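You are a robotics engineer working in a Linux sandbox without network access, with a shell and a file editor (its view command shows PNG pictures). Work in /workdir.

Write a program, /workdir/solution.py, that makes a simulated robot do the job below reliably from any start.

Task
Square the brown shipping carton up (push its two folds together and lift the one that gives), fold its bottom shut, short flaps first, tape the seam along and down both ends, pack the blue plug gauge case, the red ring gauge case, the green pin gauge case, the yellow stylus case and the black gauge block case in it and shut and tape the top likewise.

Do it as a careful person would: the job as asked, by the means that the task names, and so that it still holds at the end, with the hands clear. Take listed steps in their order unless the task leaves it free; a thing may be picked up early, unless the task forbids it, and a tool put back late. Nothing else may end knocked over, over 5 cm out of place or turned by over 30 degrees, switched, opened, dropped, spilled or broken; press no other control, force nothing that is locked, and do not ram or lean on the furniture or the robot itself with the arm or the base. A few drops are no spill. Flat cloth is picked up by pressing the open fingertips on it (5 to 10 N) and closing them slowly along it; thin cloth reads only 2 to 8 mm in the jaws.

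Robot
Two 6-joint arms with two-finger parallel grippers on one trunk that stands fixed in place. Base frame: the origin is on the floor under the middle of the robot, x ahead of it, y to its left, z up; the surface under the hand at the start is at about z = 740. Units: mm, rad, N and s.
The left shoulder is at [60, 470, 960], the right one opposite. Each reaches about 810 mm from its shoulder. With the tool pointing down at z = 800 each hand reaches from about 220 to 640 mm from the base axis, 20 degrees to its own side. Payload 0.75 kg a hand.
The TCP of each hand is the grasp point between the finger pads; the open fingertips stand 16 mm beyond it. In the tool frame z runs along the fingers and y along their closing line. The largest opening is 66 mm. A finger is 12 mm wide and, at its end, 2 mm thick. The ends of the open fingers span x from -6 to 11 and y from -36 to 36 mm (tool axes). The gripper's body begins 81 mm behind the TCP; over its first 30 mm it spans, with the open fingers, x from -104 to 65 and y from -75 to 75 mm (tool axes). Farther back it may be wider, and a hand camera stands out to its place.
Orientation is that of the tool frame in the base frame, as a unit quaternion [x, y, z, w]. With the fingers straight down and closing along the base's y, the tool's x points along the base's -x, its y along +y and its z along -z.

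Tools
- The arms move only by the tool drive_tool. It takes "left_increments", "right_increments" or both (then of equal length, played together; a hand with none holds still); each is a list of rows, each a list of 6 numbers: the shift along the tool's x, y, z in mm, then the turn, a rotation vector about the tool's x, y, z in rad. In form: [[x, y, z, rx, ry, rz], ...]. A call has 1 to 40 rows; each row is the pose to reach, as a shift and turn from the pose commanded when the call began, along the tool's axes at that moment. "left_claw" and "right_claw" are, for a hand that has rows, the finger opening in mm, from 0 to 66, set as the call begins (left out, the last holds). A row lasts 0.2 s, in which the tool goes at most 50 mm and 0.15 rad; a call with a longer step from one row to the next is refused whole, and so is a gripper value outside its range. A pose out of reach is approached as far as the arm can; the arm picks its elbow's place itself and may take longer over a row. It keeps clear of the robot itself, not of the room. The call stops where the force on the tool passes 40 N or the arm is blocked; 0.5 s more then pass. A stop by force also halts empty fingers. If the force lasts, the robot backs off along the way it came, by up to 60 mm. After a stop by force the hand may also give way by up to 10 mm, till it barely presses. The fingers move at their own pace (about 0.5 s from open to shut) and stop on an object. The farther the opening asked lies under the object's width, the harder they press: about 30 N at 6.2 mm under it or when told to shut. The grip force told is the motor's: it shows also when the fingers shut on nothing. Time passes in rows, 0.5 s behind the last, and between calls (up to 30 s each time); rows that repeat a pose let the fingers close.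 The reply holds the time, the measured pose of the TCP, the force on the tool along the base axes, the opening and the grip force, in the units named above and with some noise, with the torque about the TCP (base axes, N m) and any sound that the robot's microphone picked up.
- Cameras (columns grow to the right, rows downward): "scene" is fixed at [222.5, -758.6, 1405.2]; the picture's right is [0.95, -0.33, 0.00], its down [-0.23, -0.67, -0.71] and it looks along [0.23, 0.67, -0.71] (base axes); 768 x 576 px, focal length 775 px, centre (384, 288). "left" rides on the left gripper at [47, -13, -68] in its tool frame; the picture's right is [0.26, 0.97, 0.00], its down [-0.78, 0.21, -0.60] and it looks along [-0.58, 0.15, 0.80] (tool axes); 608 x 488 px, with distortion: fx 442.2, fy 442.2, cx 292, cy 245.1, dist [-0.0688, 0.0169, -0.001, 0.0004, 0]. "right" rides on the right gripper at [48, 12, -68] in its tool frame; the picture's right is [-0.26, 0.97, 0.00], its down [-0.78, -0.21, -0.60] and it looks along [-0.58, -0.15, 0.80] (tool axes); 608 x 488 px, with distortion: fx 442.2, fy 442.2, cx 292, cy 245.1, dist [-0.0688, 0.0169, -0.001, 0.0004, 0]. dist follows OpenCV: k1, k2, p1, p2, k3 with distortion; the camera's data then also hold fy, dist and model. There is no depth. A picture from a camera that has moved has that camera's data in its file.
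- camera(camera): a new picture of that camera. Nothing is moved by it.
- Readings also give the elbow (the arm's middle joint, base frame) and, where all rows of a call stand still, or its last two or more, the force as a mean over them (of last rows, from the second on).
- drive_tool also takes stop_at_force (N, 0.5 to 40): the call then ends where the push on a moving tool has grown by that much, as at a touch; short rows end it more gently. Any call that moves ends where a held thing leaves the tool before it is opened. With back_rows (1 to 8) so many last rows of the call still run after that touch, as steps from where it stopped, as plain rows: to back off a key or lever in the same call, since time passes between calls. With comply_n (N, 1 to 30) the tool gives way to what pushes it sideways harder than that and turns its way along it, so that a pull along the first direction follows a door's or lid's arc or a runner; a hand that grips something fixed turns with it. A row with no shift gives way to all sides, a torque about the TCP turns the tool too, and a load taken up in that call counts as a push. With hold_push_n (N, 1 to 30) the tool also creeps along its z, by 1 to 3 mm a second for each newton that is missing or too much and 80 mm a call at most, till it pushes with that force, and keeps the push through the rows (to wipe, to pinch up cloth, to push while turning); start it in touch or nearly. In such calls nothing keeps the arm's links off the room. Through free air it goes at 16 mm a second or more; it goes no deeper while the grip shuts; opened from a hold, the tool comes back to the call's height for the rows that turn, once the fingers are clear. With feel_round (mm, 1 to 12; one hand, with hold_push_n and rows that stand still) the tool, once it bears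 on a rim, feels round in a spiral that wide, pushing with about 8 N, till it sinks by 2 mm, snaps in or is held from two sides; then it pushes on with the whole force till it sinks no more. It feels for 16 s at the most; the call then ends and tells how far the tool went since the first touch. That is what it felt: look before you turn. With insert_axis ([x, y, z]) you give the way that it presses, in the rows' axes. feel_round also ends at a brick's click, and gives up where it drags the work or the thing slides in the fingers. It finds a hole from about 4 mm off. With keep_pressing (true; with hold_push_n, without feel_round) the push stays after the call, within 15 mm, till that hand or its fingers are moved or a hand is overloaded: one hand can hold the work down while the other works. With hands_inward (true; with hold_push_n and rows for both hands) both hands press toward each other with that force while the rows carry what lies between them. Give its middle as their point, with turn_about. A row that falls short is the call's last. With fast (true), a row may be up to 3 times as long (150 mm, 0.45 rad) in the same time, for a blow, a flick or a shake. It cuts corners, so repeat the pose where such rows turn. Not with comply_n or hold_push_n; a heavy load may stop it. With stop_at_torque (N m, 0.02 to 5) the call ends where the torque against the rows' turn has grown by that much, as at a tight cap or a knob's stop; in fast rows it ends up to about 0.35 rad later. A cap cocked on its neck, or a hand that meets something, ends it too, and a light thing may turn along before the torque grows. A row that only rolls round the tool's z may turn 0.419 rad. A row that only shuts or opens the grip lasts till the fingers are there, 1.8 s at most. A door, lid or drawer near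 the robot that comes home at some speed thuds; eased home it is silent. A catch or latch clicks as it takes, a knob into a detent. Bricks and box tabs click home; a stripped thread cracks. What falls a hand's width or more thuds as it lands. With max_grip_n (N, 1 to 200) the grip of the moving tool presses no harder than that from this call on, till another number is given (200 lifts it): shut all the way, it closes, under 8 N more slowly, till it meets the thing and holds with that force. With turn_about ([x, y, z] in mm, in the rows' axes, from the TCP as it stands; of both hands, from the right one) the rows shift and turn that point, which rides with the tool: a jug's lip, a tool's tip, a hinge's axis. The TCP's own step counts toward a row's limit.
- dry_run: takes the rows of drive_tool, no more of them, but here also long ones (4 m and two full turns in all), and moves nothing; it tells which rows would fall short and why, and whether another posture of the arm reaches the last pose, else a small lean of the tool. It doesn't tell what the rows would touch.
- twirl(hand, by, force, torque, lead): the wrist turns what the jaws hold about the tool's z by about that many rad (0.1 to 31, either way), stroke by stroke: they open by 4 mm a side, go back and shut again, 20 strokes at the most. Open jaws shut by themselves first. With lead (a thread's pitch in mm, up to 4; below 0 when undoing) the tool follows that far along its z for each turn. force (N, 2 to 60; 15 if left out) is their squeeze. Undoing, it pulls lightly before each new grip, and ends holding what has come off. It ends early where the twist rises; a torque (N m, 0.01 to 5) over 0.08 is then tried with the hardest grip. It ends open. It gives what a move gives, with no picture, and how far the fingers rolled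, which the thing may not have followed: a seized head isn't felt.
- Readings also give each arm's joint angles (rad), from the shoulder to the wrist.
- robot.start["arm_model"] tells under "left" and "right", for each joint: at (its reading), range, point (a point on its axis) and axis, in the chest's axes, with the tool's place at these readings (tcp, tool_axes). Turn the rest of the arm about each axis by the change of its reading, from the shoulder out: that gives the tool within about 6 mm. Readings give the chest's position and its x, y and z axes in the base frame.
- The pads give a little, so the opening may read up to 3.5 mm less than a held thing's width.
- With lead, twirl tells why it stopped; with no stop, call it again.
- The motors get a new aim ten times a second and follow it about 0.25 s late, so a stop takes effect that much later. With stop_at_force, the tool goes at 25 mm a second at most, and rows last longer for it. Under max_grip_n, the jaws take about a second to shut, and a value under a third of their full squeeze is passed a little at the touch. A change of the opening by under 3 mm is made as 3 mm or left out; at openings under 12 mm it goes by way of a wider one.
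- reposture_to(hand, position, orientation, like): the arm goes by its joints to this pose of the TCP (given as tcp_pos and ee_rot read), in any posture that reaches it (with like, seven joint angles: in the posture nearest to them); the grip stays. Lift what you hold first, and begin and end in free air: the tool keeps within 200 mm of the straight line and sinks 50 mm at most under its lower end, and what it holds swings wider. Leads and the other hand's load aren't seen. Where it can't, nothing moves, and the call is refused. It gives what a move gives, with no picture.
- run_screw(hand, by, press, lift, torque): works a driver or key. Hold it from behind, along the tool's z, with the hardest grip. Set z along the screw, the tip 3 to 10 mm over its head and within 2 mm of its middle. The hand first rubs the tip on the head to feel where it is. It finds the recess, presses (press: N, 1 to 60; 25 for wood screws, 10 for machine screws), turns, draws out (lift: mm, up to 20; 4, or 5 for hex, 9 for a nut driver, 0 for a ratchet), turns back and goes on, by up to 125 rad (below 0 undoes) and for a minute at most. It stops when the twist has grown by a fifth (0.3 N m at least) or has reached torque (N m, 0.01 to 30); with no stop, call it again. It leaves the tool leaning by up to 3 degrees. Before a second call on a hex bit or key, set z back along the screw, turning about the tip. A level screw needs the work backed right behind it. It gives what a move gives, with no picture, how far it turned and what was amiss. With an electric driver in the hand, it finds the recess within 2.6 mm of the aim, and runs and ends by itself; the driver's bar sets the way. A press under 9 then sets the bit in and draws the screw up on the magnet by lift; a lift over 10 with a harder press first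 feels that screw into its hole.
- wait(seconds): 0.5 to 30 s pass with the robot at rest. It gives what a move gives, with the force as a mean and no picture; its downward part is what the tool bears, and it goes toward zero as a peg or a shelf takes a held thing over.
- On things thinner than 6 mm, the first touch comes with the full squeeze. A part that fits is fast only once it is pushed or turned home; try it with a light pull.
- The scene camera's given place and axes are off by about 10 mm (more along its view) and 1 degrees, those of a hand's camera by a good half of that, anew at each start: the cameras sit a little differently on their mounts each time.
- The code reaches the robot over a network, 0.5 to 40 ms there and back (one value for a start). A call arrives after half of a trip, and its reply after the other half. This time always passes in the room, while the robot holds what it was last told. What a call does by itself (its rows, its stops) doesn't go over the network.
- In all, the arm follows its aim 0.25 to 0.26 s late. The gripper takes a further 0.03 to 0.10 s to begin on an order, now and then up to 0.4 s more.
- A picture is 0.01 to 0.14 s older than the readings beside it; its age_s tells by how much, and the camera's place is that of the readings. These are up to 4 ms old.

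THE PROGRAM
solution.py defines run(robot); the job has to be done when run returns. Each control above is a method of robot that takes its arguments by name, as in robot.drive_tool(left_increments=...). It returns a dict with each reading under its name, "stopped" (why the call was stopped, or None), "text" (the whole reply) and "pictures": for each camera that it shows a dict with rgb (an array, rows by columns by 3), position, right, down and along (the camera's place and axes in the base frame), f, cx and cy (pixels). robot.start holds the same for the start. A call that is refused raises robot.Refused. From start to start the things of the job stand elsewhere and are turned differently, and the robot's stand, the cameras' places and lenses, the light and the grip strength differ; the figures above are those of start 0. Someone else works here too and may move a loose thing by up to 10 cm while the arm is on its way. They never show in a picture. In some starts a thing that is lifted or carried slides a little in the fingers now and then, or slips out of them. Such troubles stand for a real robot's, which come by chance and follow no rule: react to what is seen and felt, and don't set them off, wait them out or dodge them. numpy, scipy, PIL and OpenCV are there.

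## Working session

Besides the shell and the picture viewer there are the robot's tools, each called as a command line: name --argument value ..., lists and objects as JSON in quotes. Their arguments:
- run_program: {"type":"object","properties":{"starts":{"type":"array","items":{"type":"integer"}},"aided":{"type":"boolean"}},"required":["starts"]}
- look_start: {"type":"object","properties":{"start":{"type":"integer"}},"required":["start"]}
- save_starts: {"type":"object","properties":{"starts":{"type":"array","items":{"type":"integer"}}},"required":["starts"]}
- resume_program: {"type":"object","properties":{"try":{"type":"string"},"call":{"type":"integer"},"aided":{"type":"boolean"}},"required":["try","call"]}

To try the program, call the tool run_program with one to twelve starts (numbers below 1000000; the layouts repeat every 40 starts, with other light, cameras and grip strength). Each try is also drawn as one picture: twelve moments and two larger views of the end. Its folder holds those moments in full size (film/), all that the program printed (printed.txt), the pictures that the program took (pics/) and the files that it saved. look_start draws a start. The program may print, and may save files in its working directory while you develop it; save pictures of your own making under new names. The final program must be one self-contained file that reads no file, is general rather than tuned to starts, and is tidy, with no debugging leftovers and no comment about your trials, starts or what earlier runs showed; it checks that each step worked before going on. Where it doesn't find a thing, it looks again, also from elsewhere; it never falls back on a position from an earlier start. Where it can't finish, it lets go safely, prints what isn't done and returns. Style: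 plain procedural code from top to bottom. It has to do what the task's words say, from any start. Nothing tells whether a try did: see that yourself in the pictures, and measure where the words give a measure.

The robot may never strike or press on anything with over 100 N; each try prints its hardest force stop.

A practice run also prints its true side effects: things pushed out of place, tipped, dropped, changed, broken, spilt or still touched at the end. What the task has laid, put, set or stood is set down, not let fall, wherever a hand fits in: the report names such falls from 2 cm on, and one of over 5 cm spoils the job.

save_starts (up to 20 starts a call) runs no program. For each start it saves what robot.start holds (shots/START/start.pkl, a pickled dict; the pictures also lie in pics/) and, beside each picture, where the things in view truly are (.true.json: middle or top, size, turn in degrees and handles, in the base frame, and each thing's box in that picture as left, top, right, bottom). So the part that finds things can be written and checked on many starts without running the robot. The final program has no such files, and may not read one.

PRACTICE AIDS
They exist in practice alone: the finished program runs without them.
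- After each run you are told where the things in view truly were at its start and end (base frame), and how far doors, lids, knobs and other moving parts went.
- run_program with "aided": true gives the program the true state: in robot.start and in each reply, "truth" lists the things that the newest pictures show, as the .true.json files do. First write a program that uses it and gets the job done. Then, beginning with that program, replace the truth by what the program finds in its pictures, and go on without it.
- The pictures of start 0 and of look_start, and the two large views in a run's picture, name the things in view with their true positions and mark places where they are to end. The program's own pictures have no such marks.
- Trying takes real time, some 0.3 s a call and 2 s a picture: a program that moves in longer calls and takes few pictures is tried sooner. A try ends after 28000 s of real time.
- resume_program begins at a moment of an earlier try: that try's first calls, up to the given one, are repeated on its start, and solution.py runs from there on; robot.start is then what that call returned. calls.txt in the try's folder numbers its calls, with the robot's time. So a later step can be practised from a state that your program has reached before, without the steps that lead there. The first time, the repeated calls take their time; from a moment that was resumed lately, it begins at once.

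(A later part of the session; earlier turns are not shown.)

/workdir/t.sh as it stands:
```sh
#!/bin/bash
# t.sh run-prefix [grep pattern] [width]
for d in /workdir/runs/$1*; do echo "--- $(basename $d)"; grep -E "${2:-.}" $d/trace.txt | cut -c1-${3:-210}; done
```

```bash
cd /workdir; cat dev/hx.py; cat tmp/mock.py; cat tmp/world.py; cat tmp/v6.py tmp/v5.py tmp/vw.py tmp/v3.py tmp/v4.py; cat tmp/p6.py tmp/p7.py tmp/p8.py
```

```text
"""development harness: logs, truth comparison, checkpoints"""
import sys,pickle,time,traceback,inspect
sys.path.insert(0,'/workdir/dev')
import mo,see,ways,job
from job import *
from lib import carton_truth
np.set_printoptions(precision=1,suppress=True,linewidth=250)
T={}; N=[0]; OUT=[None]; VIEWS=[]
def log(*a): print(*a,file=OUT[0],flush=True)
def ints(v): return '['+' '.join('%d'%round(float(a)) for a in v)+']'
def take(o):
    for t in o.get('truth',[]): T[t['name'].replace('brown shipping ','')]=dict(t,n=N[0])
def true_carton():
    C,R,th=carton_truth(S['now']['truth']); return C+80*(R[:,0]*np.cos(th)+R[:,2]*np.sin(th)),R,th
def angles():
    out=[]
    for k,t in sorted(T.items()):
        if t['n']==N[0] and 'now' in t and abs(t['now'])>3 and 'back wall' not in k and not('right wall' in k and T.get('carton left wall',{}).get('n')==N[0]): out.append(''.join(w[0] for w in k.split()[1:]).upper()+f"={t['now']:.0f}")
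    try:
        M,R,th=true_carton(); u=-R[:,0]; out.append(f"M{ints(M)} y{np.degrees(np.arctan2(-u[0],u[1])):.0f} t{np.degrees(np.arcsin(u[2])):.0f},{np.degrees(np.arctan2(-R[2,1],R[2,2])):.0f}")
    except Exception: pass
    return ' '.join(out)
def truly(name):
    t=[t for k,t in T.items() if k.startswith(name) and ('case' in k or 'gun' in k)]
    return f"{ints(t[0]['centre'])} y{t[0].get('yaw',0):.0f}"+('' if t[0]['n']==N[0] else ' old') if t else '?'
def where():
    return '<'.join([f.function for f in inspect.stack(0) if f.filename.endswith('job.py') and f.function not in('attempt','run','<lambda>','<listcomp>')][:2])
def state(hs):
    s=''
    for h in hs:
        (p,R),(g,G)=pose(h),goal(h); t=S[h]['tip']
        s+=f" {h[0]}{ints(p+R@t)} e{ints(p+R@t-g-G@t)} F{ints(S['now'][h+'_ft_force'])} w{width(h):.0f}"
    return s
class Proxy:
    def __init__(s,r): s.r=r; s.start=r.start; s.Refused=r.Refused
    def __getattr__(s,name):
        def f(**k):
            o=getattr(s.r,name)(**k); N[0]+=1; take(o); S['now'].update(o)
            fs=[f.function for f in inspect.stack(0)]
            if name=='drive_tool' and ('travel' not in fs or o['stopped']) or name=='wait':
                log(f"#{N[0]} {where()}"+state([h for h in HANDS if h+'_increments' in k or name=='wait']),str(o['stopped'] or '')[:70],str(o.get('heard','')),'|',angles(),EXTRA[0]())
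            for key in o:
                if 'out of reach' in key: log('  >>',N[0],key,o[key])
            return o
        return f
EXTRA=[lambda:'']
def plain(): return {k:v for k,v in S.items() if k not in('robot','now')}
_snap=see.snap
def snap(hand):
    v=_snap(hand); VIEWS.append(dict(v,n=N[0],where=where(),truth=S['now'].get('truth'),width=width(hand))); return v
job.snap=snap
_attempt=job.attempt
def attempt(step,*a):
    pickle.dump(plain(),open(f'at_{N[0]}_{INDEX[0]}.pkl','wb')); log(f'=== step {INDEX[0]} {step.__name__} call {N[0]} t={S["now"]["time_s"]:.0f} real {time.time()-T0:.0f}')
    def inner(*a):
        try: return step(*a)
        except Exception as e:
            log('  !!',where(),repr(e)[:200],[f'{f.name}:{f.lineno}' for f in traceback.extract_tb(e.__traceback__)[1:]]); raise
    inner.__name__=step.__name__; inner.__doc__=step.__doc__
    try: return _attempt(inner,*a)
    finally: INDEX[0]+=1
job.attempt=attempt; INDEX=[0]; T0=time.time()
def dbg(*a): log('   .',N[0],*[ints(v) if isinstance(v,np.ndarray) else round(v,2) if isinstance(v,float) else v for v in a])
def dbg_carton(x,q): log(f"   . {N[0]} locate {S['rests on']} {ints(x[:2])} {ints(np.degrees(x[2:]))} q{q:.2f} | {angles()}")
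def true_gun():
    t=T.get('red tape gun')
    if not t or t['n']!=N[0]: return 'gun unseen'
    p,R=pose('right'); c,h=np.array(t['centre']),np.array(t['handles'][0])
    d=c-h; y=R[:,1]-(R[:,1]@d)*d/(d@d); d=unit(d); y=unit(y); ang=np.arctan2(17,89)
    a=d*np.cos(ang)-y*np.sin(ang); gy=d*np.sin(ang)+y*np.cos(ang)
    r=c+141*a-52*gy; al=R.T@a
    out=f"roller{ints(r)} sw{np.degrees(np.arctan2(al[0],al[2])):.0f} rock{np.degrees(np.arcsin(-al[1])):.0f}"
    try:
        M,C,_=true_carton(); u=-C[:,0]; out+=f" rel{ints([-(r-M)@u,(r-M)@np.cross(u,Z),r[2]-M[2]-52.3])}"
    except Exception: pass
    return out
EXTRA[0]=lambda: true_gun() if S['right']['load'] else ''
job.true_gun=true_gun; job.dbg=dbg; job.dbg_carton=dbg_carton; job.truly=truly; job.ints=ints
def go(robot,last=99,resume=None,then=None):
    import glob
    OUT[0]=open('trace.txt','w'); robot=Proxy(robot); begin(robot); take(robot.start)
    try:
        if resume:
            f=glob.glob(f'/workdir/runs/{resume[0]}/at_{resume[1]}_*.pkl')[0]; S.update(pickle.load(open(f,'rb')))
            S['cases']={c:x[0] if isinstance(x,tuple) else x for c,x in S['cases'].items()}; N[0]=resume[1]; INDEX[0]=int(f[:-4].split('_')[-1]); take(robot.start)
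        else:
            for h in HANDS: restart(h)
        for step in job.STEPS[INDEX[0]:last+1]: attempt(*step)
        pickle.dump(plain(),open(f'at_{N[0]}_{INDEX[0]}.pkl','wb')); log(f'=== end call {N[0]} t={S["now"]["time_s"]:.0f} real {time.time()-T0:.0f}')
        if then: then()
    except Exception as e:
        log('FAILED')
    finally:
        pickle.dump((plain(),[{k:v for k,v in v.items() if k!='tints'} for v in VIEWS]),open('views.pkl','wb'))
"""kinematic dry run of the whole job over the saved layouts"""
from world import *
import mo,job,see,inspect,time,traceback
from job import *
LOG=[]
def stack(): return [f.function for f in inspect.stack(0)]
class Mock:
    start={}
    class Refused(Exception): pass
    def __init__(s): s.t=0
    def rep(s):
        o={}
        for h in HANDS:
            p,R=goal(h); o[h+'_tcp_pos']=p; o[h+'_ee_rot']=Rotation.from_matrix(R).as_quat(); o[h+'_joint angles']=[0]*7
        return dict(o,stopped=None,heard='snap rip rip rip rip rip',time_s=s.t)
    def drive_tool(s,**k):
        o=s.rep(); s.t+=0.5+0.2*max(len(k.get(h+'_increments',[])) for h in HANDS)
        for h in HANDS:
            if h+'_claw' in k:
                w=k[h+'_claw']
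                if w==0:
                    fs=stack()
                    if 'travel' not in fs: w=22 if 'take_gun' in fs else 45 if 'take_case' in fs else 3
                    if w==45: w=CASES[[f.frame.f_locals['colour'] for f in inspect.stack(0) if f.function=='take_case'][0]][1]
                o[h+'_gripper_width']=w
        return o
    def wait(s,seconds): s.t+=seconds; return s.rep()
    def reposture_to(s,**k): return s.rep()
def run(s,seed=0,verbose=False,noise=1):
    x=world(s,seed); rb=S['robot']=Mock(); rng=np.random.default_rng(seed+s); LOG.clear()
    S.update({'gun home':S['gun place'].copy(),'dbg':(0,0)}); note_carton(x)
    for h,sg in zip(HANDS,(1,-1)):
        S[h].update(q=np.array(SURVEY[h][-1]),slip=np.zeros(6),trim=np.zeros(6),push=np.zeros(3),offset=rng.normal(size=6)*0.012*noise,
           lens=(np.array([47.4,-12.5*sg,-67.7]),np.array([[.256*sg,-.776,-.577],[.967,.205*sg,.153*sg],[0,-.597,.803]])))
        S[h]['sent']=command(h,S[h]['q'],np.zeros(3))
    mo.joints=lambda h:S[h]['q']
    S['now'].update(rb.rep())
    def snap(h): p,R=pose(h); return dict(eye=p+R@S[h]['lens'][0],axes=R@S[h]['lens'][1],hand=h)
    job.snap=snap
    def fit(views,colour,shape,guess,spread,*a):
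        if shape is held_shape: return np.array([26+rng.uniform(-4,5)*noise,253,0,0]),1.
        if shape is carton_shape:
            fs=stack(); d=0 if 'lay_out' in fs else noise*np.r_[rng.normal(size=2)*3,rng.normal()*0.03,np.zeros(5)]
            return S['carton']+d,1.-0.3*(S['rests on']!=REST[0])
        return guess,1.
    job.fit=fit
    REST=['side']; nc=note_carton
    def note(x): REST[0]=S['rests on']; nc(x)
    job.note_carton=note
    job.find=lambda views,colour,shape,*a: S['gun place'] if shape is gun_shape else S['cases'][colour]
    f=lambda v: '['+' '.join('%d'%round(a) for a in v)+']' if isinstance(v,(np.ndarray,tuple)) else '%.0f'%v if isinstance(v,float) else str(v)
    job.dbg=lambda *a: LOG.append(' '.join(map(f,a))) if a and a[0] in('place','relay','plan','lay','aside') else None
    job.dbg_carton=lambda *a:None; job.truly=lambda *a:''; job.true_gun=lambda:''; job.ints=f
    t0=time.time(); res='ok'
    for i,(step,*a) in enumerate(job.STEPS[1:],1):
        t1=rb.t
        try: step(*a)
        except Trouble as e:
            res=f'FAIL {i} {step.__name__}{a} {e} '+str([f'{f.name}:{f.lineno}' for f in traceback.extract_tb(e.__traceback__)[1:] if f.filename.endswith('job.py') and f.name!='check']); break
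        if verbose: print(i,step.__name__,round(rb.t-t1),round(time.time()-t0))
    return f'{s} {res} T{rb.t:.0f} cpu{time.time()-t0:.0f}'
if __name__=='__main__':
    for s in sys.argv[1:]:
        print(run(int(s),verbose=len(sys.argv)==2),'|','; '.join(LOG),flush=True)
import sys,pickle; sys.path.insert(0,'/workdir/dev')
from ways import *
from lib import carton_truth
np.set_printoptions(precision=2,suppress=True,linewidth=200)
K=pickle.load(open('/workdir/tmp/layouts.pkl','rb'))
class Rb: start={}
def world(s,seed=0):
    begin(Rb); S['gun']=(26,253,0); T=K[s]; rng=np.random.default_rng(s+100*seed)
    S['now'].update(left_gripper_width=66,right_gripper_width=66)
    C,R,th=carton_truth(list(T.values())); u=-R[:,0]; w=R[:,1]
    x=np.r_[(C-80*u)[:2],np.arctan2(w[1],w[0]),rad(2),np.zeros(4)]
    S['edge']=C[0]-200; note_room(C[0]+165,C[1]-500); S["flaps"]=[[0]*4]*2; S['rests on']='side'; S['cases']={}
    for c in CASES:
        t=[t for k,t in T.items() if k.startswith(c) and 'case' in k][0]
        S['cases'][c]=np.r_[t['centre'][:2],rad(t['yaw']+(90 if c!='black' else 0))]
    if 'grey outgoing tray' in T: t=T['grey outgoing tray']; tr=np.r_[t['centre'][:2],rad(t['yaw']+90)]
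    else:
        b=S['cases']['black']; A=rot(Z,b[2]+np.pi/2); tr=np.r_[b[:2]+A[:2,1]*40,b[2]+np.pi/2]
    S['tray']=tr; note_tray(tr); [note_case(c,S['cases'][c]) for c in CASES]
    if 'red tape gun' in T:
        t=T['red tape gun']; g=np.r_[(t['centre']+rot(Z,rad(t['yaw']))@[35,9,0])[:2],rad(t['yaw'])]; note_gun(g)
    else:
        while 1:
            a=rad(rng.uniform(-15,15)); g=np.r_[(C+[25,-355,0]+np.r_[rng.uniform(-40,40),rng.uniform(-25,25),0]+rot(Z,a)@[35,9,0])[:2],a]; note_gun(g)
            if distances(outline(x,131,197),[k for k in S['things'] if k!='gun']).min()>4: break
    S['gun place']=g
    return x
from vw import *
from v2 import tx
def bare(v,x,height):
    w,u=sides(x); along,across=np.meshgrid(np.r_[np.arange(-8.5,9)*19.3],np.arange(-44,45,2.))
    P=np.r_[x[:2],height+52.3]+u*np.clip(along,-118.5,118.5)[...,None]-Z*np.maximum(np.abs(along)-116,0)[...,None]+w*across[...,None]
    rgb=sample(v,cv2.GaussianBlur(v['rgb'].astype(np.float32),(0,0),1),P)+4
    red=np.log(rgb[...,0]/rgb[...,1]); mid=np.abs(across[:,0])<16; side=np.abs(across[:,0])>31
    return np.median(red[mid],axis=0)-np.median(red[side],axis=0)
def seam(v,x,height):
    w,u=sides(x); along,across=np.meshgrid(np.arange(-110,110,1.),np.arange(-20,20.1,.5))
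    grey=sample(v,v['rgb'][...,0].astype(np.float32),np.r_[x[:2],height+52.3]+u*along[...,None]+w*across[...,None])
    dark=np.clip(1-grey/np.median(grey,axis=0),0,.3)
    best=max((dark[np.int32(np.round(40+2*(o+t*along[0]))),np.arange(220)].mean(),o,t) for o in np.arange(-10,10.1,.5) for t in np.arange(-.08,.081,.005))
    return best
for a in sys.argv[1:]:
    run,ns=a.split(':'); V=load(run)
    for v in V:
        if str(v['n']) in ns.split(','):
            r,t=tx(v); print(v['n'],v['hand'],v['eye'].round(),np.int32(bare(v,t,HEIGHTS[r])*100),np.round(seam(v,t,HEIGHTS[r]),3))
from vw import *
from v2 import tx
def strip(v,x,height):
    w,u=sides(x); top=np.r_[x[:2],height+52.3]
    a,b=np.meshgrid(np.arange(-220,220,.5),np.arange(-45,45,.5)); 
    P=top-u*np.clip(a,-118.5,118.5)[...,None]-Z*np.maximum(np.abs(a)-118.5,0)[...,None]+w*b[...,None]
    im=sample(v,v['rgb'],P)[...,::-1].copy()
    for t in (-168.5,-118.5,0,118.5,168.5): cv2.line(im,(int((t+220)*2),0),(int((t+220)*2),14),(255,0,0),1)
    cv2.line(im,(0,90),(20,90),(255,0,0),1);cv2.line(im,(860,90),(880,90),(255,0,0),1)
    return im
if __name__=='__main__':
  ims=[]
  for a in sys.argv[1:]:
    run,ns=a.split(':'); V=load(run)
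    for v in V:
        if str(v['n']) in ns.split(','):
            r,t=tx(v); ims.append(strip(v,t,HEIGHTS[r]))
  sheet(ims,2)
import sys,pickle,glob; sys.path.insert(0,'/workdir/dev')
from job import *
np.set_printoptions(precision=2,suppress=True,linewidth=200)
def load(run):
    s,V=pickle.load(open(glob.glob(f'/workdir/runs/{run}/views.pkl')[0],'rb')); S.clear(); S.update(s); S['now']=dict(left_gripper_width=66,right_gripper_width=66); return V
def overlay(v,colour,faces,scale=1):
    im=v['rgb'].copy(); m,k=patch(v,colour); im[k==0]=im[k==0]//2+np.uint8([0,0,70])
    im[cv2.morphologyEx(m,cv2.MORPH_GRADIENT,np.ones((2,2)))>0]=(0,255,0)
    for f in np.int32(np.round(project(v,rims(faces)))): cv2.polylines(im,[f],True,(255,0,255),1)
    return im[...,::-1]
def sheet(ims,cols,name='a.png'):
    ims=list(ims)
    while len(ims)%cols: ims.append(np.zeros_like(ims[0]))
    cv2.imwrite(name,np.vstack([np.hstack(ims[i:i+cols]) for i in range(0,len(ims),cols)]))
from vw import *
V=load(sys.argv[1]); ns=list(map(int,sys.argv[3:]))
sheet([v['rgb'][...,::-1] for n in ns for v in V if v['n']==n],int(sys.argv[2]))
print([(v['n'],v['hand'][0]) for v in V])
from vw import *
from v2 import tx
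def groups(run):
    V=load(run); V=[v for v in V if v['where']=='look<locate']; out=[]
    for v in V:
        if out and v['n']-out[-1][-1]['n']<=2: out[-1].append(v)
        else: out.append([v])
    return out
rng=np.random.default_rng(0); ims=[]
for run in sys.argv[1:]:
    for g in groups(run):
        S['rests on'],t=tx(g[-1])
        if S['rests on']=='side' : t[4:]=np.pi/2 if g[0]['n']>150 else 0
        shut=t[4:]>1.4
        out=f"{run} {g[0]['n']} {S['rests on']} th{np.degrees(t[3]):.0f}"
        for spread in (np.r_[40,40,.25,.05,[.08]*4],np.r_[40,40,.25,.01 if shut[1] else .05,np.where(shut,.003,.06)]):
          for k in range(3):
            x0=t+np.r_[rng.normal(size=2)*4,rng.normal()*.04,rng.normal(size=5)*spread[3:]*.5]*(k>0)
            x,q=max((fit(g,'brown',carton_shape,x0,spread,r) for r in (6,25)),key=lambda f:f[1]); d=x-t
            out+=f" |{d[0]:.0f},{d[1]:.0f},{np.degrees(d[2]):.1f} q{q:.2f}"
        print(out,flush=True)
        if g[0]['n'] in(129,143): ims+=[overlay(v,'brown',carton_shape(x)) for v in g]
sheet(ims,3)
from mock import *
from p2 import why
def why(ways,op=66,skip=('carton','table')):
    names=[n for n,b in S['things'].items() if n not in skip for _ in b]; best=(99,)
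    for h,l in ways.items():
        for i,p in enumerate(l):
            q=ik(h,*p[:2]); M=np.r_[q-LIMITS[:,0],LIMITS[:,1]-q]; best=min(best,(round(100*M.min()),h[0],i,'-+'[M.argmin()//6]+str(M.argmin()%6+1)),(round(spare_reach(h,*p[:2])),h[0],i,'reach'))
            B=balls(h,q,op); D=distances(B[:,:3],skip)-B[:,3:]; a,b=np.unravel_index(D.argmin(),D.shape); best=min(best,(round(D.min()),h[0],i,names[b]+str(a)))
    return best
def parts(x,height):
    second=height==HEIGHTS['bottom']; centre, axes = level(x, height)
    hand = balls('right', ik('right', *gun_lifting(S['gun place'], [0])['right'][0]), 66)
    o=dict(edge=(round(outline(x, 84, 119)[:, 0].min() - S['edge']),),tape=min(why(p,22,('carton','table','gun')) for p in taping(x,height,True)),short=why(short_folding(x, height, [155, 100, 50, 0])),
      long=why(long_folding(x, height, [95, 50, 0, -40]), 0),hold0=why(holding(x, height, False, [0, 60])),hold1=why(holding(x, height, True, [0, 30]), 0),
      foot=(round(distances(outline(x, 84, 119), ('carton', 'table')).min() - 10),),roll=why(rolling(x, x, second, [90 * second], off=12), 40),
      gun=(round((np.linalg.norm(np.maximum(np.abs((hand[:, :3] - centre) @ axes)[:, :2] - [84, 119], 0), axis=1) - hand[:, 3])[:-4].min()),))
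    return {k:v for k,v in o.items() if v[0]<8}
if __name__=='__main__':
  for s in map(int,sys.argv[1:]):
    x=world(s); print(s,'flat',x[:2].round(),round(np.degrees(x[2])),'tray',S['tray'][:2].round(),round(np.degrees(S['tray'][2])),'gun',S['gun place'][:2].round(),round(np.degrees(S['gun place'][2])),'edge',round(S['edge']))
    note_gun(S['gun place']-45*Y)
    opts=[np.array([385+dx,dy-165,rad(t)]) for dx in range(-60,76,15) for dy in range(-105,76,15) for t in (-16,-8,0,8,16)]
    def sc(x,floor=[-99]):
        m=99
        for r in closing_rooms(x,HEIGHTS['bottom']):
            m=min(m,r)
            if m<floor[0]: break
        floor[0]=max(floor[0],m); return m
    b=max(opts,key=sc); print('   ',b[:2],round(np.degrees(b[2])),parts(b,HEIGHTS['bottom']))
from p6 import *
for s in map(int,sys.argv[1:]):
    x=world(s); g=S['gun place']-45*Y; print(s,g[:2].round(),[[ (round(margin('right',*p[:2]))) for p in gun_laying(g-b*X,f)['right']] for b,f in((0,30),(60,30),(0,12))], [why(gun_laying(g-b*X,18),22) for b in (0,60)])
from p6 import *
for s in map(int,sys.argv[1:]):
    x=world(s); print(s,x[:2].round(),np.degrees(x[2]).round(),'edge',S['edge'],'tray',S['tray'])
    for spot in [(-100, 165), (-50, 170), (0, 175),(-100,100),(-110,40)]:
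        place=np.r_[x[:2],TABLE+9]+spot@sides(x); inward=(SHOULDER['left']-place)*[1,1,0]
        print(spot,place.round(),max((why({'left':sliding(place,place+[-60,-50,0],lean(inward,t,rot(Z,rad(a))@inward))},0),t,a) for t in (0,14,22,30,38) for a in (-90,90,0,180)))
```

```bash
cd /workdir; cat solution.py; ls runs | tail -30
```

```text
import sys; sys.path.insert(0,'/workdir/dev')
from hx import *
def strip(dw,dyaw,pause):
    log('STRIP',dw,dyaw,pause)
    M,C,_=true_carton(); u=-C[:,0]; x=S['carton']
    x0=np.r_[M[:2],np.arctan2(-u[0],u[1]),x[3:]]; height=HEIGHTS['flaps']; whole=True
    x=x0+np.r_[dw,0,rad(dyaw),np.zeros(5)]
    start, seam, end, cut, away = taping(x, height, whole)
    move(right=away['right'][-1:] + start['right'], speed=25, turn=0.07)
    move(right=seam['right'][:8], speed=6, turn=0.05)
    s=-sides(x)[1]; top=np.r_[x[:2],height+52.3]
    for a in (-50,-10,30,70,103) if pause else (103,):
        move(right=[gun_pose(top+a*s+12*Z,s,np.interp(a,[-93,0,103],[30,40,58]),-6.5,2*s-6*Z)],speed=6,turn=.05)
    move(right=seam['right'][-1:]+end['right'], speed=6, turn=0.05)
    move(**cut, speed=15, turn=0.05)
    move(right=away['right'], speed=20, turn=0.07)
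def exp():
    M,C,_=true_carton(); u=-C[:,0]; x=S['carton']; x=np.r_[M[:2],np.arctan2(-u[0],u[1]),x[3:]]
    approach(holding(x, HEIGHTS['flaps'], True, [30, 12, 0]), 0, speed=8, hold=2)
    for a in ((-5,0,0),(-5,5,1),(9,0,1),(-20,0,1)): strip(*a)
    move(right=[beside()], speed=15, turn=0.05)
    move(**holding(x, HEIGHTS['flaps'], True, [50]), speed=10)
    locate(hands=['left'])
def run(robot): go(robot,0,('064_start38',141),exp)
052_start38
053_start38
054_start38
055_start38
056_start13
056_start15
056_start22
056_start27
056_start7
056_start9
057_start27
058_start113
058_start47
058_start58
058_start69
058_start83
058_start91
059_start13
059_start38
059_start7
060_start7
061_start7
062_start13
062_start2
062_start27
062_start38
063_start38
064_start38
065_start38
066_start38
```

```bash
cd /workdir; ./t.sh 064 'tape|held|===|locate|gun' 230 | sed -n 1,75p; ./t.sh 066 . 230 | head -40
```

```text
--- 064_start38
=== step 3 stand_up call 86 t=201 real 2
   . 96 locate flaps [386 -156] [0 83 1 0 1 -2] q0.91 | LW=84 M[385 -156 871] y-0 t0,90
=== step 4 fold_short call 96 t=223 real 56
=== step 5 fold_long call 103 t=260 real 138
   . 107 locate flaps [387 -150] [-2 88 0 93 1 89] q0.80 | LBF=95 LW=88 RBF=96 M[386 -154 871] y-2 t-0,90
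=== step 6 take_gun call 114 t=307 real 238
   . 116 gun [439 -513 5] [86 80] [437 -513 769] y4
#119 take_gun r[339 -538 762] e[-1 0 0] F[1 -1 3] w54   | BBF=53 FBF=53 LBF=89 LW=88 RBF=94 M[385 -156 871] y-7 t-0,90 
#120 take_gun r[339 -538 762] e[-1 0 -1] F[3 0 5] w22   | BBF=53 FBF=53 LBF=89 LW=88 RBF=94 M[385 -156 871] y-7 t-0,90 
#121 take_gun r[411 -533 1047] e[0 -1 -5] F[2 -2 -7] w22   | BBF=53 FBF=53 LBF=89 LW=88 RBF=94 M[385 -156 871] y-7 t-0,90 roller[497 -564 824] sw-11 rock1 rel[391 162 -99]
#122 take_gun r[377 -420 907] e[0 0 -3] F[5 1 0] w22   | BBF=53 FBF=53 LBF=89 LW=88 RBF=94 M[385 -156 871] y-7 t-0,90 roller[467 -427 931] sw24 rock1 rel[258 115 7]
#124 measure_gun<take_gun r[377 -420 910] e[0 1 0] F[-4 1 -10] w22   | BBF=53 FBF=53 LBF=89 LW=88 RBF=94 M[385 -156 871] y-7 t-0,90 roller[383 -422 916] sw24 rock1 rel[264 31 -7]
#126 measure_gun<take_gun r[378 -420 911] e[0 0 1] F[-6 0 -9] w22   | BBF=53 FBF=53 RBF=94 RW=88 M[385 -156 871] y-7 t-0,90 roller[383 -417 919] sw24 rock1 rel[259 31 -5]
   . 127 held [25 247 -3 2] 0.72 roller[383 -417 919] sw24 rock1 rel[259 31 -5]
=== step 7 tape call 127 t=338 real 304
   . 131 locate flaps [386 -159] [-6 87 53 90 54 92] q0.90 | BBF=53 FBF=53 LBF=89 LW=88 RBF=94 M[385 -156 871] y-7 t-0,90
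#133 approach<tape l[398 -80 927] e[3 0 6] F[3 -3 17] w66   | BBF=90 FBF=90 LBF=90 LW=88 RBF=94 M[386 -156 871] y-7 t-0,90 roller[384 -419 920] sw25 rock1 rel[261 31 -4]
#134 tape r[374 -234 983] e[-6 -56 9] F[-4 -3 -9] w22   | BBF=90 FBF=90 LBF=90 LW=88 RBF=94 M[386 -156 871] y-7 t-0,90 roller[375 -240 982] sw25 rock1 rel[85 -1 58]
#135 tape r[379 -178 972] e[0 0 -1] F[-5 -4 -9] w22   | BBF=90 FBF=90 LBF=90 LW=88 RBF=94 M[386 -156 871] y-7 t-0,90 roller[383 -184 971] sw24 rock1 rel[28 0 47]
#136 tape r[371 -263 915] e[5 32 0] F[0 2 7] w23  rip, rip, rip | BBF=90 FBF=90 LBF=91 LW=88 RBF=94 M[386 -156 871] y-7 t-0,90 roller[370 -245 935] sw26 rock-6 rel[90 -5 11]
#137 tape r[364 -305 903] e[-2 -10 -11] F[-2 3 -6] w23  rip | BBF=90 FBF=90 LBF=91 LW=88 RBF=94 M[386 -156 871] y-7 t-0,90 roller[366 -330 884] sw24 rock7 rel[174 2 -40]
#138 tape r[369 -269 904] e[1 1 2] F[-3 -8 1] w23  rip, rip | BBF=90 FBF=90 LBF=91 LW=88 RBF=94 M[388 -154 871] y-7 t-0,90 roller[372 -286 878] sw24 rock7 rel[133 0 -46]
#139 tape r[371 -262 890] e[1 -3 -1] F[0 -9 -5] w23  snap | BBF=90 FBF=90 LBF=91 LW=88 RBF=94 M[388 -154 871] y-6 t-0,90 roller[371 -291 874] sw24 rock7 rel[138 -1 -50]
#140 tape r[353 -427 911] e[2 0 1] F[1 -1 0] w23   | BBF=90 FBF=90 LBF=91 LW=88 RBF=94 M[388 -154 871] y-7 t-0,90 roller[357 -454 913] sw24 rock6 rel[301 3 -10]
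#141 tape l[398 -79 969] e[2 1 -1] F[-1 1 -4] w66   | BBF=90 FBF=90 LBF=91 LW=88 RBF=94 M[387 -153 871] y-6 t-0,90 roller[357 -451 912] sw24 rock5 rel[300 1 -12]
=== step 8 tape call 141 t=390 real 405
   . 145 locate flaps [392 -153] [-3 87 91 82 93 83] q0.73 | BBF=90 FBF=90 LBF=91 LW=88 RBF=94 M[387 -153 871] y-6 t-0,90
#147 approach<tape l[337 -80 929] e[1 0 6] F[0 0 22] w0   | BBF=90 FBF=90 LBF=91 LW=88 RBF=94 M[388 -153 871] y-6 t-0,90 roller[354 -451 910] sw24 rock5 rel[300 -1 -13]
#148 tape r[398 27 901] e[1 0 12] F[-5 -7 -10] w22   | BBF=90 FBF=90 LBF=91 LW=88 RBF=94 M[387 -153 871] y-6 t-0,90 roller[402 4 895] sw24 rock5 rel[-157 -2 -29]
#149 tape r[398 26 887] e[0 0 -2] F[-4 -8 -9] w22   | BBF=90 FBF=90 LBF=91 LW=88 RBF=94 M[387 -153 871] y-6 t-0,90 roller[402 4 882] sw24 rock5 rel[-158 -2 -41]
#150 tape r[390 -117 928] e[12 173 13] F[4 5 9] w23  rip, rip, rip, rip | BBF=90 FBF=90 LBF=91 LW=88 RBF=94 M[387 -153 871] y-6 t-0,90 roller[402 -93 935] sw23 rock-6 rel[-61 9 11]
#151 tape r[383 -258 916] e[4 32 1] F[0 2 6] w23  rip, snap | BBF=90 FBF=90 LBF=91 LW=88 RBF=94 M[387 -153 871] y-6 t-0,90 roller[395 -238 934] sw22 rock-7 rel[84 17 11]
#152 tape r[380 -290 916] e[1 0 1] F[-3 4 -1] w23   | BBF=90 FBF=90 LBF=91 LW=88 RBF=94 M[387 -153 871] y-6 t-0,90 roller[394 -270 935] sw22 rock-7 rel[116 19 11]
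#153 tape r[382 -266 902] e[1 -1 0] F[-1 -10 3] w24   | BBF=90 FBF=90 LBF=91 LW=88 RBF=94 M[391 -151 871] y-5 t-0,90 roller[395 -285 869] sw22 rock8 rel[133 15 -55]
#154 tape r[383 -257 889] e[2 -3 -1] F[0 -8 -5] w24   | BBF=90 FBF=90 LBF=91 LW=88 RBF=94 M[391 -150 871] y-4 t-0,90 roller[394 -289 867] sw22 rock9 rel[138 14 -56]
#155 tape r[371 -422 910] e[0 1 0] F[4 -1 0] w23   | BBF=90 FBF=90 LBF=91 LW=88 RBF=94 M[391 -150 871] y-4 t-0,90 roller[383 -446 907] sw23 rock5 rel[295 14 -17]
#156 tape l[339 -79 971] e[3 2 -2] F[0 0 -3] w0   | BBF=90 FBF=90 LBF=91 LW=88 RBF=94 M[390 -150 871] y-4 t-0,90 roller[384 -445 906] sw23 rock5 rel[294 16 -18]
=== step 9 lay_gun call 156 t=445 real 539
#157 lay_gun r[587 -563 769] e[2 1 4] F[1 0 -1] w22   | BBF=90 FBF=90 LBF=91 LW=88 RBF=94 M[390 -150 871] y-4 t-0,90 roller[595 -575 765] sw24 rock2 rel[407 238 -158]
#158 lay_gun r[352 -533 839] e[22 1 75] F[1 0 2] w22   | BBF=90 FBF=90 LBF=91 LW=88 RBF=94 M[390 -150 871] y-4 t0,90 roller[589 -569 770] sw-60 rock1 rel[402 231 -153]
#159 lay_gun r[331 -535 765] e[2 -1 0] F[2 0 2] w22   | BBF=90 FBF=90 LBF=91 LW=88 RBF=94 M[390 -150 871] y-4 t0,90 roller[581 -569 769] sw-79 rock1 rel[402 223 -155]
#160 lay_gun r[330 -534 763] e[0 -1 -1] F[1 0 3] w50   | BBF=90 FBF=90 LBF=91 LW=88 RBF=94 M[390 -150 871] y-4 t0,90 
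#161 lay_gun r[331 -535 852] e[1 -1 -2] F[0 -1 -4] w50   | BBF=90 FBF=90 LBF=91 LW=88 RBF=94 M[390 -150 871] y-4 t0,90 
   . 163 gun [442 -517 1] [90 97] [439 -517 769] y0
=== step 10 turn_over call 163 t=466 real 591
   . 167 locate flaps [393 -148] [-5 88 82 90 92 86] q0.84 | BBF=90 FBF=90 LBF=91 LW=88 RBF=94 M[390 -151 871] y-5 t-0,90
   . 179 locate side [343 -164] [-1 87 88 90 88 87] q0.92 | BBF=90 FBF=90 LBF=90 LW=88 RBF=92 M[343 -163 824] y-0 t0,0
   . 191 locate bottom [379 -209] [-1 92 3 1 0 2] q0.82 | BBF=90 FBF=90 LBF=90 LW=88 RBF=90 M[381 -209 793] y-1 t0,-90
=== step 11 spread call 191 t=531 real 728
   . 201 locate bottom [383 -206] [4 90 -14 -1 -14 1] q0.84 | BBF=90 BTF=-12 FTF=-15 LW=88 M[380 -205 792] y2 t-0,-90
=== step 12 pack call 201 t=556 real 776
#223 take_case<pack r[330 8 822] e[-1 0 0] F[-1 0 -5] w35   | BBF=90 BTF=-12 FBF=90 FTF=-15 LW=88 RBF=90 M[380 -205 792] y2 t-0,-90 gun unseen
#226 put_case<pack r[412 -201 781] e[2 0 1] F[1 1 2] w35   | BBF=90 BTF=-12 FBF=90 FTF=-15 LW=88 RBF=90 M[380 -205 792] y2 t-0,-90 gun unseen
#227 put_case<pack r[414 -202 765] e[3 -1 4] F[-2 -4 12] w35   | BBF=90 BTF=-12 FBF=90 FTF=-15 LW=88 RBF=90 M[380 -205 792] y2 t-0,-90 gun unseen
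=== step 13 pack call 229 t=628 real 902
--- 066_start38
=== end call 141 t=390 real 6
#143 approach l[334 -78 929] e[-1 -1 6] F[-1 1 23] w0   | BBF=90 FBF=90 LBF=91 LW=88 RBF=94 M[388 -153 871] y-6 t-0,90 roller[354 -451 910] sw24 rock5 rel[300 -1 -13]
STRIP -5 0 0
#144  r[397 26 888] e[0 0 -1] F[-5 -9 -10] w22   | BBF=90 FBF=90 LBF=91 LW=88 RBF=94 M[387 -153 871] y-6 t-0,90 roller[398 3 883] sw24 rock5 rel[-156 -6 -40]
#145  r[387 -86 929] e[2 0 3] F[3 5 8] w23  rip, rip, rip, rip | BBF=90 FBF=90 LBF=91 LW=88 RBF=94 M[387 -153 871] y-6 t-0,90 roller[398 -62 935] sw23 rock-6 rel[-92 1 11]
#146  r[372 -224 917] e[7 50 3] F[2 2 6] w23  rip, rip, rip, rip, rip | BBF=90 FBF=90 LBF=91 LW=88 RBF=94 M[387 -153 871] y-6 t-0,90 roller[383 -202 934] sw23 rock-7 rel[49 1 10]
#147  r[365 -273 915] e[1 1 0] F[2 1 5] w23  rip, rip | BBF=90 FBF=90 LBF=91 LW=88 RBF=94 M[387 -153 871] y-6 t-0,90 roller[377 -254 933] sw23 rock-6 rel[102 1 10]
#148  r[369 -267 902] e[3 -2 0] F[-2 -12 3] w24  rip, rip | BBF=90 FBF=90 LBF=91 LW=88 RBF=94 M[389 -151 871] y-5 t-0,90 roller[380 -284 870] sw22 rock8 rel[133 3 -54]
#149  r[370 -257 889] e[3 -4 -1] F[0 -10 -3] w24  snap | BBF=90 FBF=90 LBF=91 LW=88 RBF=94 M[390 -151 871] y-5 t-0,90 roller[379 -290 867] sw22 rock9 rel[139 1 -57]
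#150  r[359 -336 996] e[1 -2 0] F[-3 2 -9] w23   | BBF=90 FBF=90 LBF=91 LW=88 RBF=94 M[389 -151 871] y-5 t-0,90 roller[369 -364 980] sw22 rock7 rel[214 -1 56]
STRIP -5 5 1
#151  r[380 29 887] e[0 0 -1] F[-5 -8 -10] w23   | BBF=90 FBF=90 LBF=91 LW=88 RBF=94 M[389 -151 871] y-5 t-0,90 roller[394 0 877] sw22 rock7 rel[-151 -9 -47]
#152  r[373 -78 919] e[-7 7 -7] F[4 11 3] w27  rip, rip | BBF=90 FBF=90 LBF=91 LW=88 RBF=94 M[389 -151 871] y-5 t-0,90 roller[396 -29 930] sw20 rock-11 rel[-123 -4 6]
#153  r[379 -127 926] e[0 0 2] F[2 4 8] w25  rip | BBF=90 FBF=90 LBF=91 LW=88 RBF=94 M[389 -151 871] y-5 t-0,90 roller[402 -89 935] sw20 rock-9 rel[-63 7 12]
#154  r[380 -164 924] e[1 3 2] F[4 4 7] w25  rip | BBF=90 FBF=90 LBF=91 LW=88 RBF=94 M[389 -151 871] y-5 t-0,90 roller[401 -128 935] sw21 rock-8 rel[-24 10 11]
#155  r[377 -203 920] e[-2 2 1] F[3 3 5] w24  rip, rip | BBF=90 FBF=90 LBF=91 LW=88 RBF=94 M[389 -151 871] y-5 t-0,90 roller[399 -168 936] sw21 rock-8 rel[15 11 12]
#156  r[378 -241 917] e[-1 1 1] F[-1 1 6] w24  rip, rip, rip | BBF=90 FBF=90 LBF=91 LW=88 RBF=94 M[389 -151 871] y-5 t-0,90 roller[396 -211 934] sw21 rock-8 rel[59 12 11]
#157  r[379 -273 914] e[0 0 0] F[0 1 5] w24  rip | BBF=90 FBF=90 LBF=91 LW=88 RBF=94 M[389 -151 871] y-5 t-0,90 roller[400 -246 934] sw21 rock-7 rel[93 20 10]
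#158  r[379 -264 901] e[0 0 -1] F[-1 -8 1] w26  snap | BBF=90 FBF=90 LBF=91 LW=88 RBF=94 M[392 -150 871] y-4 t-0,90 roller[402 -285 854] sw20 rock11 rel[134 19 -69]
#159  r[384 -256 893] e[5 -3 2] F[0 -10 -2] w26   | BBF=90 FBF=90 LBF=91 LW=88 RBF=94 M[392 -150 871] y-4 t-0,90 roller[403 -297 860] sw21 rock12 rel[146 21 -64]
#160  r[377 -334 995] e[-2 0 -1] F[-3 2 -9] w23   | BBF=90 FBF=90 LBF=91 LW=88 RBF=94 M[392 -150 871] y-4 t-0,90 roller[399 -360 973] sw21 rock7 rel[210 21 49]
STRIP 9 0 1
#161  r[408 30 888] e[0 0 -1] F[-6 -9 -10] w23   | BBF=90 FBF=90 LBF=91 LW=88 RBF=94 M[392 -150 871] y-4 t-0,90 roller[420 5 868] sw22 rock6 rel[-156 18 -56]
#162  r[393 -77 910] e[-8 6 -16] F[6 12 1] w25   | BBF=90 FBF=90 LBF=91 LW=88 RBF=94 M[391 -150 871] y-4 t-0,90 roller[415 -24 910] sw22 rock-11 rel[-127 15 -14]
#163  r[399 -129 920] e[1 -4 -4] F[4 4 6] w28   | BBF=90 FBF=90 LBF=91 LW=88 RBF=94 M[391 -150 871] y-4 t-0,90 roller[422 -58 935] sw22 rock-15 rel[-94 24 12]
#164  r[395 -167 918] e[1 -2 -4] F[5 4 6] w27   | BBF=90 FBF=90 LBF=91 LW=88 RBF=94 M[391 -150 871] y-4 t-0,90 roller[421 -101 935] sw21 rock-14 rel[-51 26 11]
#165  r[392 -207 913] e[0 -5 -6] F[5 3 4] w27   | BBF=90 FBF=90 LBF=91 LW=88 RBF=94 M[391 -150 871] y-4 t-0,90 roller[416 -145 936] sw21 rock-14 rel[-7 25 12]
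#166  r[390 -245 911] e[0 -5 -5] F[1 2 4] w26   | BBF=90 FBF=90 LBF=91 LW=88 RBF=94 M[391 -150 871] y-4 t-0,90 roller[415 -191 936] sw21 rock-12 rel[39 26 12]
#167  r[386 -277 908] e[-1 -5 -6] F[0 2 2] w25   | BBF=90 FBF=90 LBF=91 LW=88 RBF=94 M[391 -150 871] y-4 t-0,90 roller[412 -227 935] sw21 rock-11 rel[76 26 12]
#168  r[387 -250 918] e[-1 11 16] F[-1 -1 4] w23   | BBF=90 FBF=90 LBF=91 LW=88 RBF=94 M[391 -150 871] y-4 t-0,90 roller[418 -221 934] sw20 rock-6 rel[69 32 10]
#169  r[394 -225 917] e[5 25 27] F[0 -2 2] w25   | BBF=90 FBF=90 LBF=91 LW=88 RBF=94 M[391 -150 871] y-4 t-0,90 roller[432 -180 935] sw19 rock-10 rel[27 42 11]
#170  r[383 -332 993] e[0 -1 -3] F[-4 2 -10] w24   | BBF=90 FBF=90 LBF=91 LW=88 RBF=94 M[391 -150 871] y-4 t-0,90 roller[416 -363 956] sw18 rock9 rel[211 39 32]
STRIP -20 0 1
#171  r[377 30 887] e[-1 0 -2] F[-4 -9 -10] w24   | BBF=90 FBF=90 LBF=91 LW=88 RBF=94 M[391 -150 871] y-4 t-0,90 roller[407 -3 855] sw19 rock8 rel[-148 6 -69]
#172  r[365 -81 913] e[-6 3 -13] F[4 10 1] w25   | BBF=90 FBF=90 LBF=91 LW=88 RBF=94 M[391 -150 871] y-4 t-0,90 roller[386 -17 904] sw23 rock-12 rel[-133 -15 -19]
#173  r[363 -123 913] e[-5 3 -11] F[4 8 1] w27  rip, rip | BBF=90 FBF=90 LBF=91 LW=88 RBF=94 M[391 -150 871] y-4 t-0,90 roller[389 -27 931] sw22 rock-19 rel[-122 -10 7]
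#174  r[366 -171 914] e[1 -6 -8] F[4 3 4] w27  rip | BBF=90 FBF=90 LBF=91 LW=88 RBF=94 M[391 -150 871] y-4 t-0,90 roller[392 -80 935] sw22 rock-18 rel[-69 -4 12]
#175  r[362 -210 910] e[-1 -7 -9] F[5 2 3] w26  rip | BBF=90 FBF=90 LBF=91 LW=88 RBF=94 M[391 -150 871] y-4 t-0,90 roller[388 -127 934] sw22 rock-17 rel[-23 -5 11]
#176  r[359 -247 909] e[-2 -7 -7] F[0 1 1] w25  rip, rip | BBF=90 FBF=90 LBF=91 LW=88 RBF=94 M[391 -150 871] y-4 t-0,90 roller[383 -175 934] sw22 rock-14 rel[26 -7 11]
```

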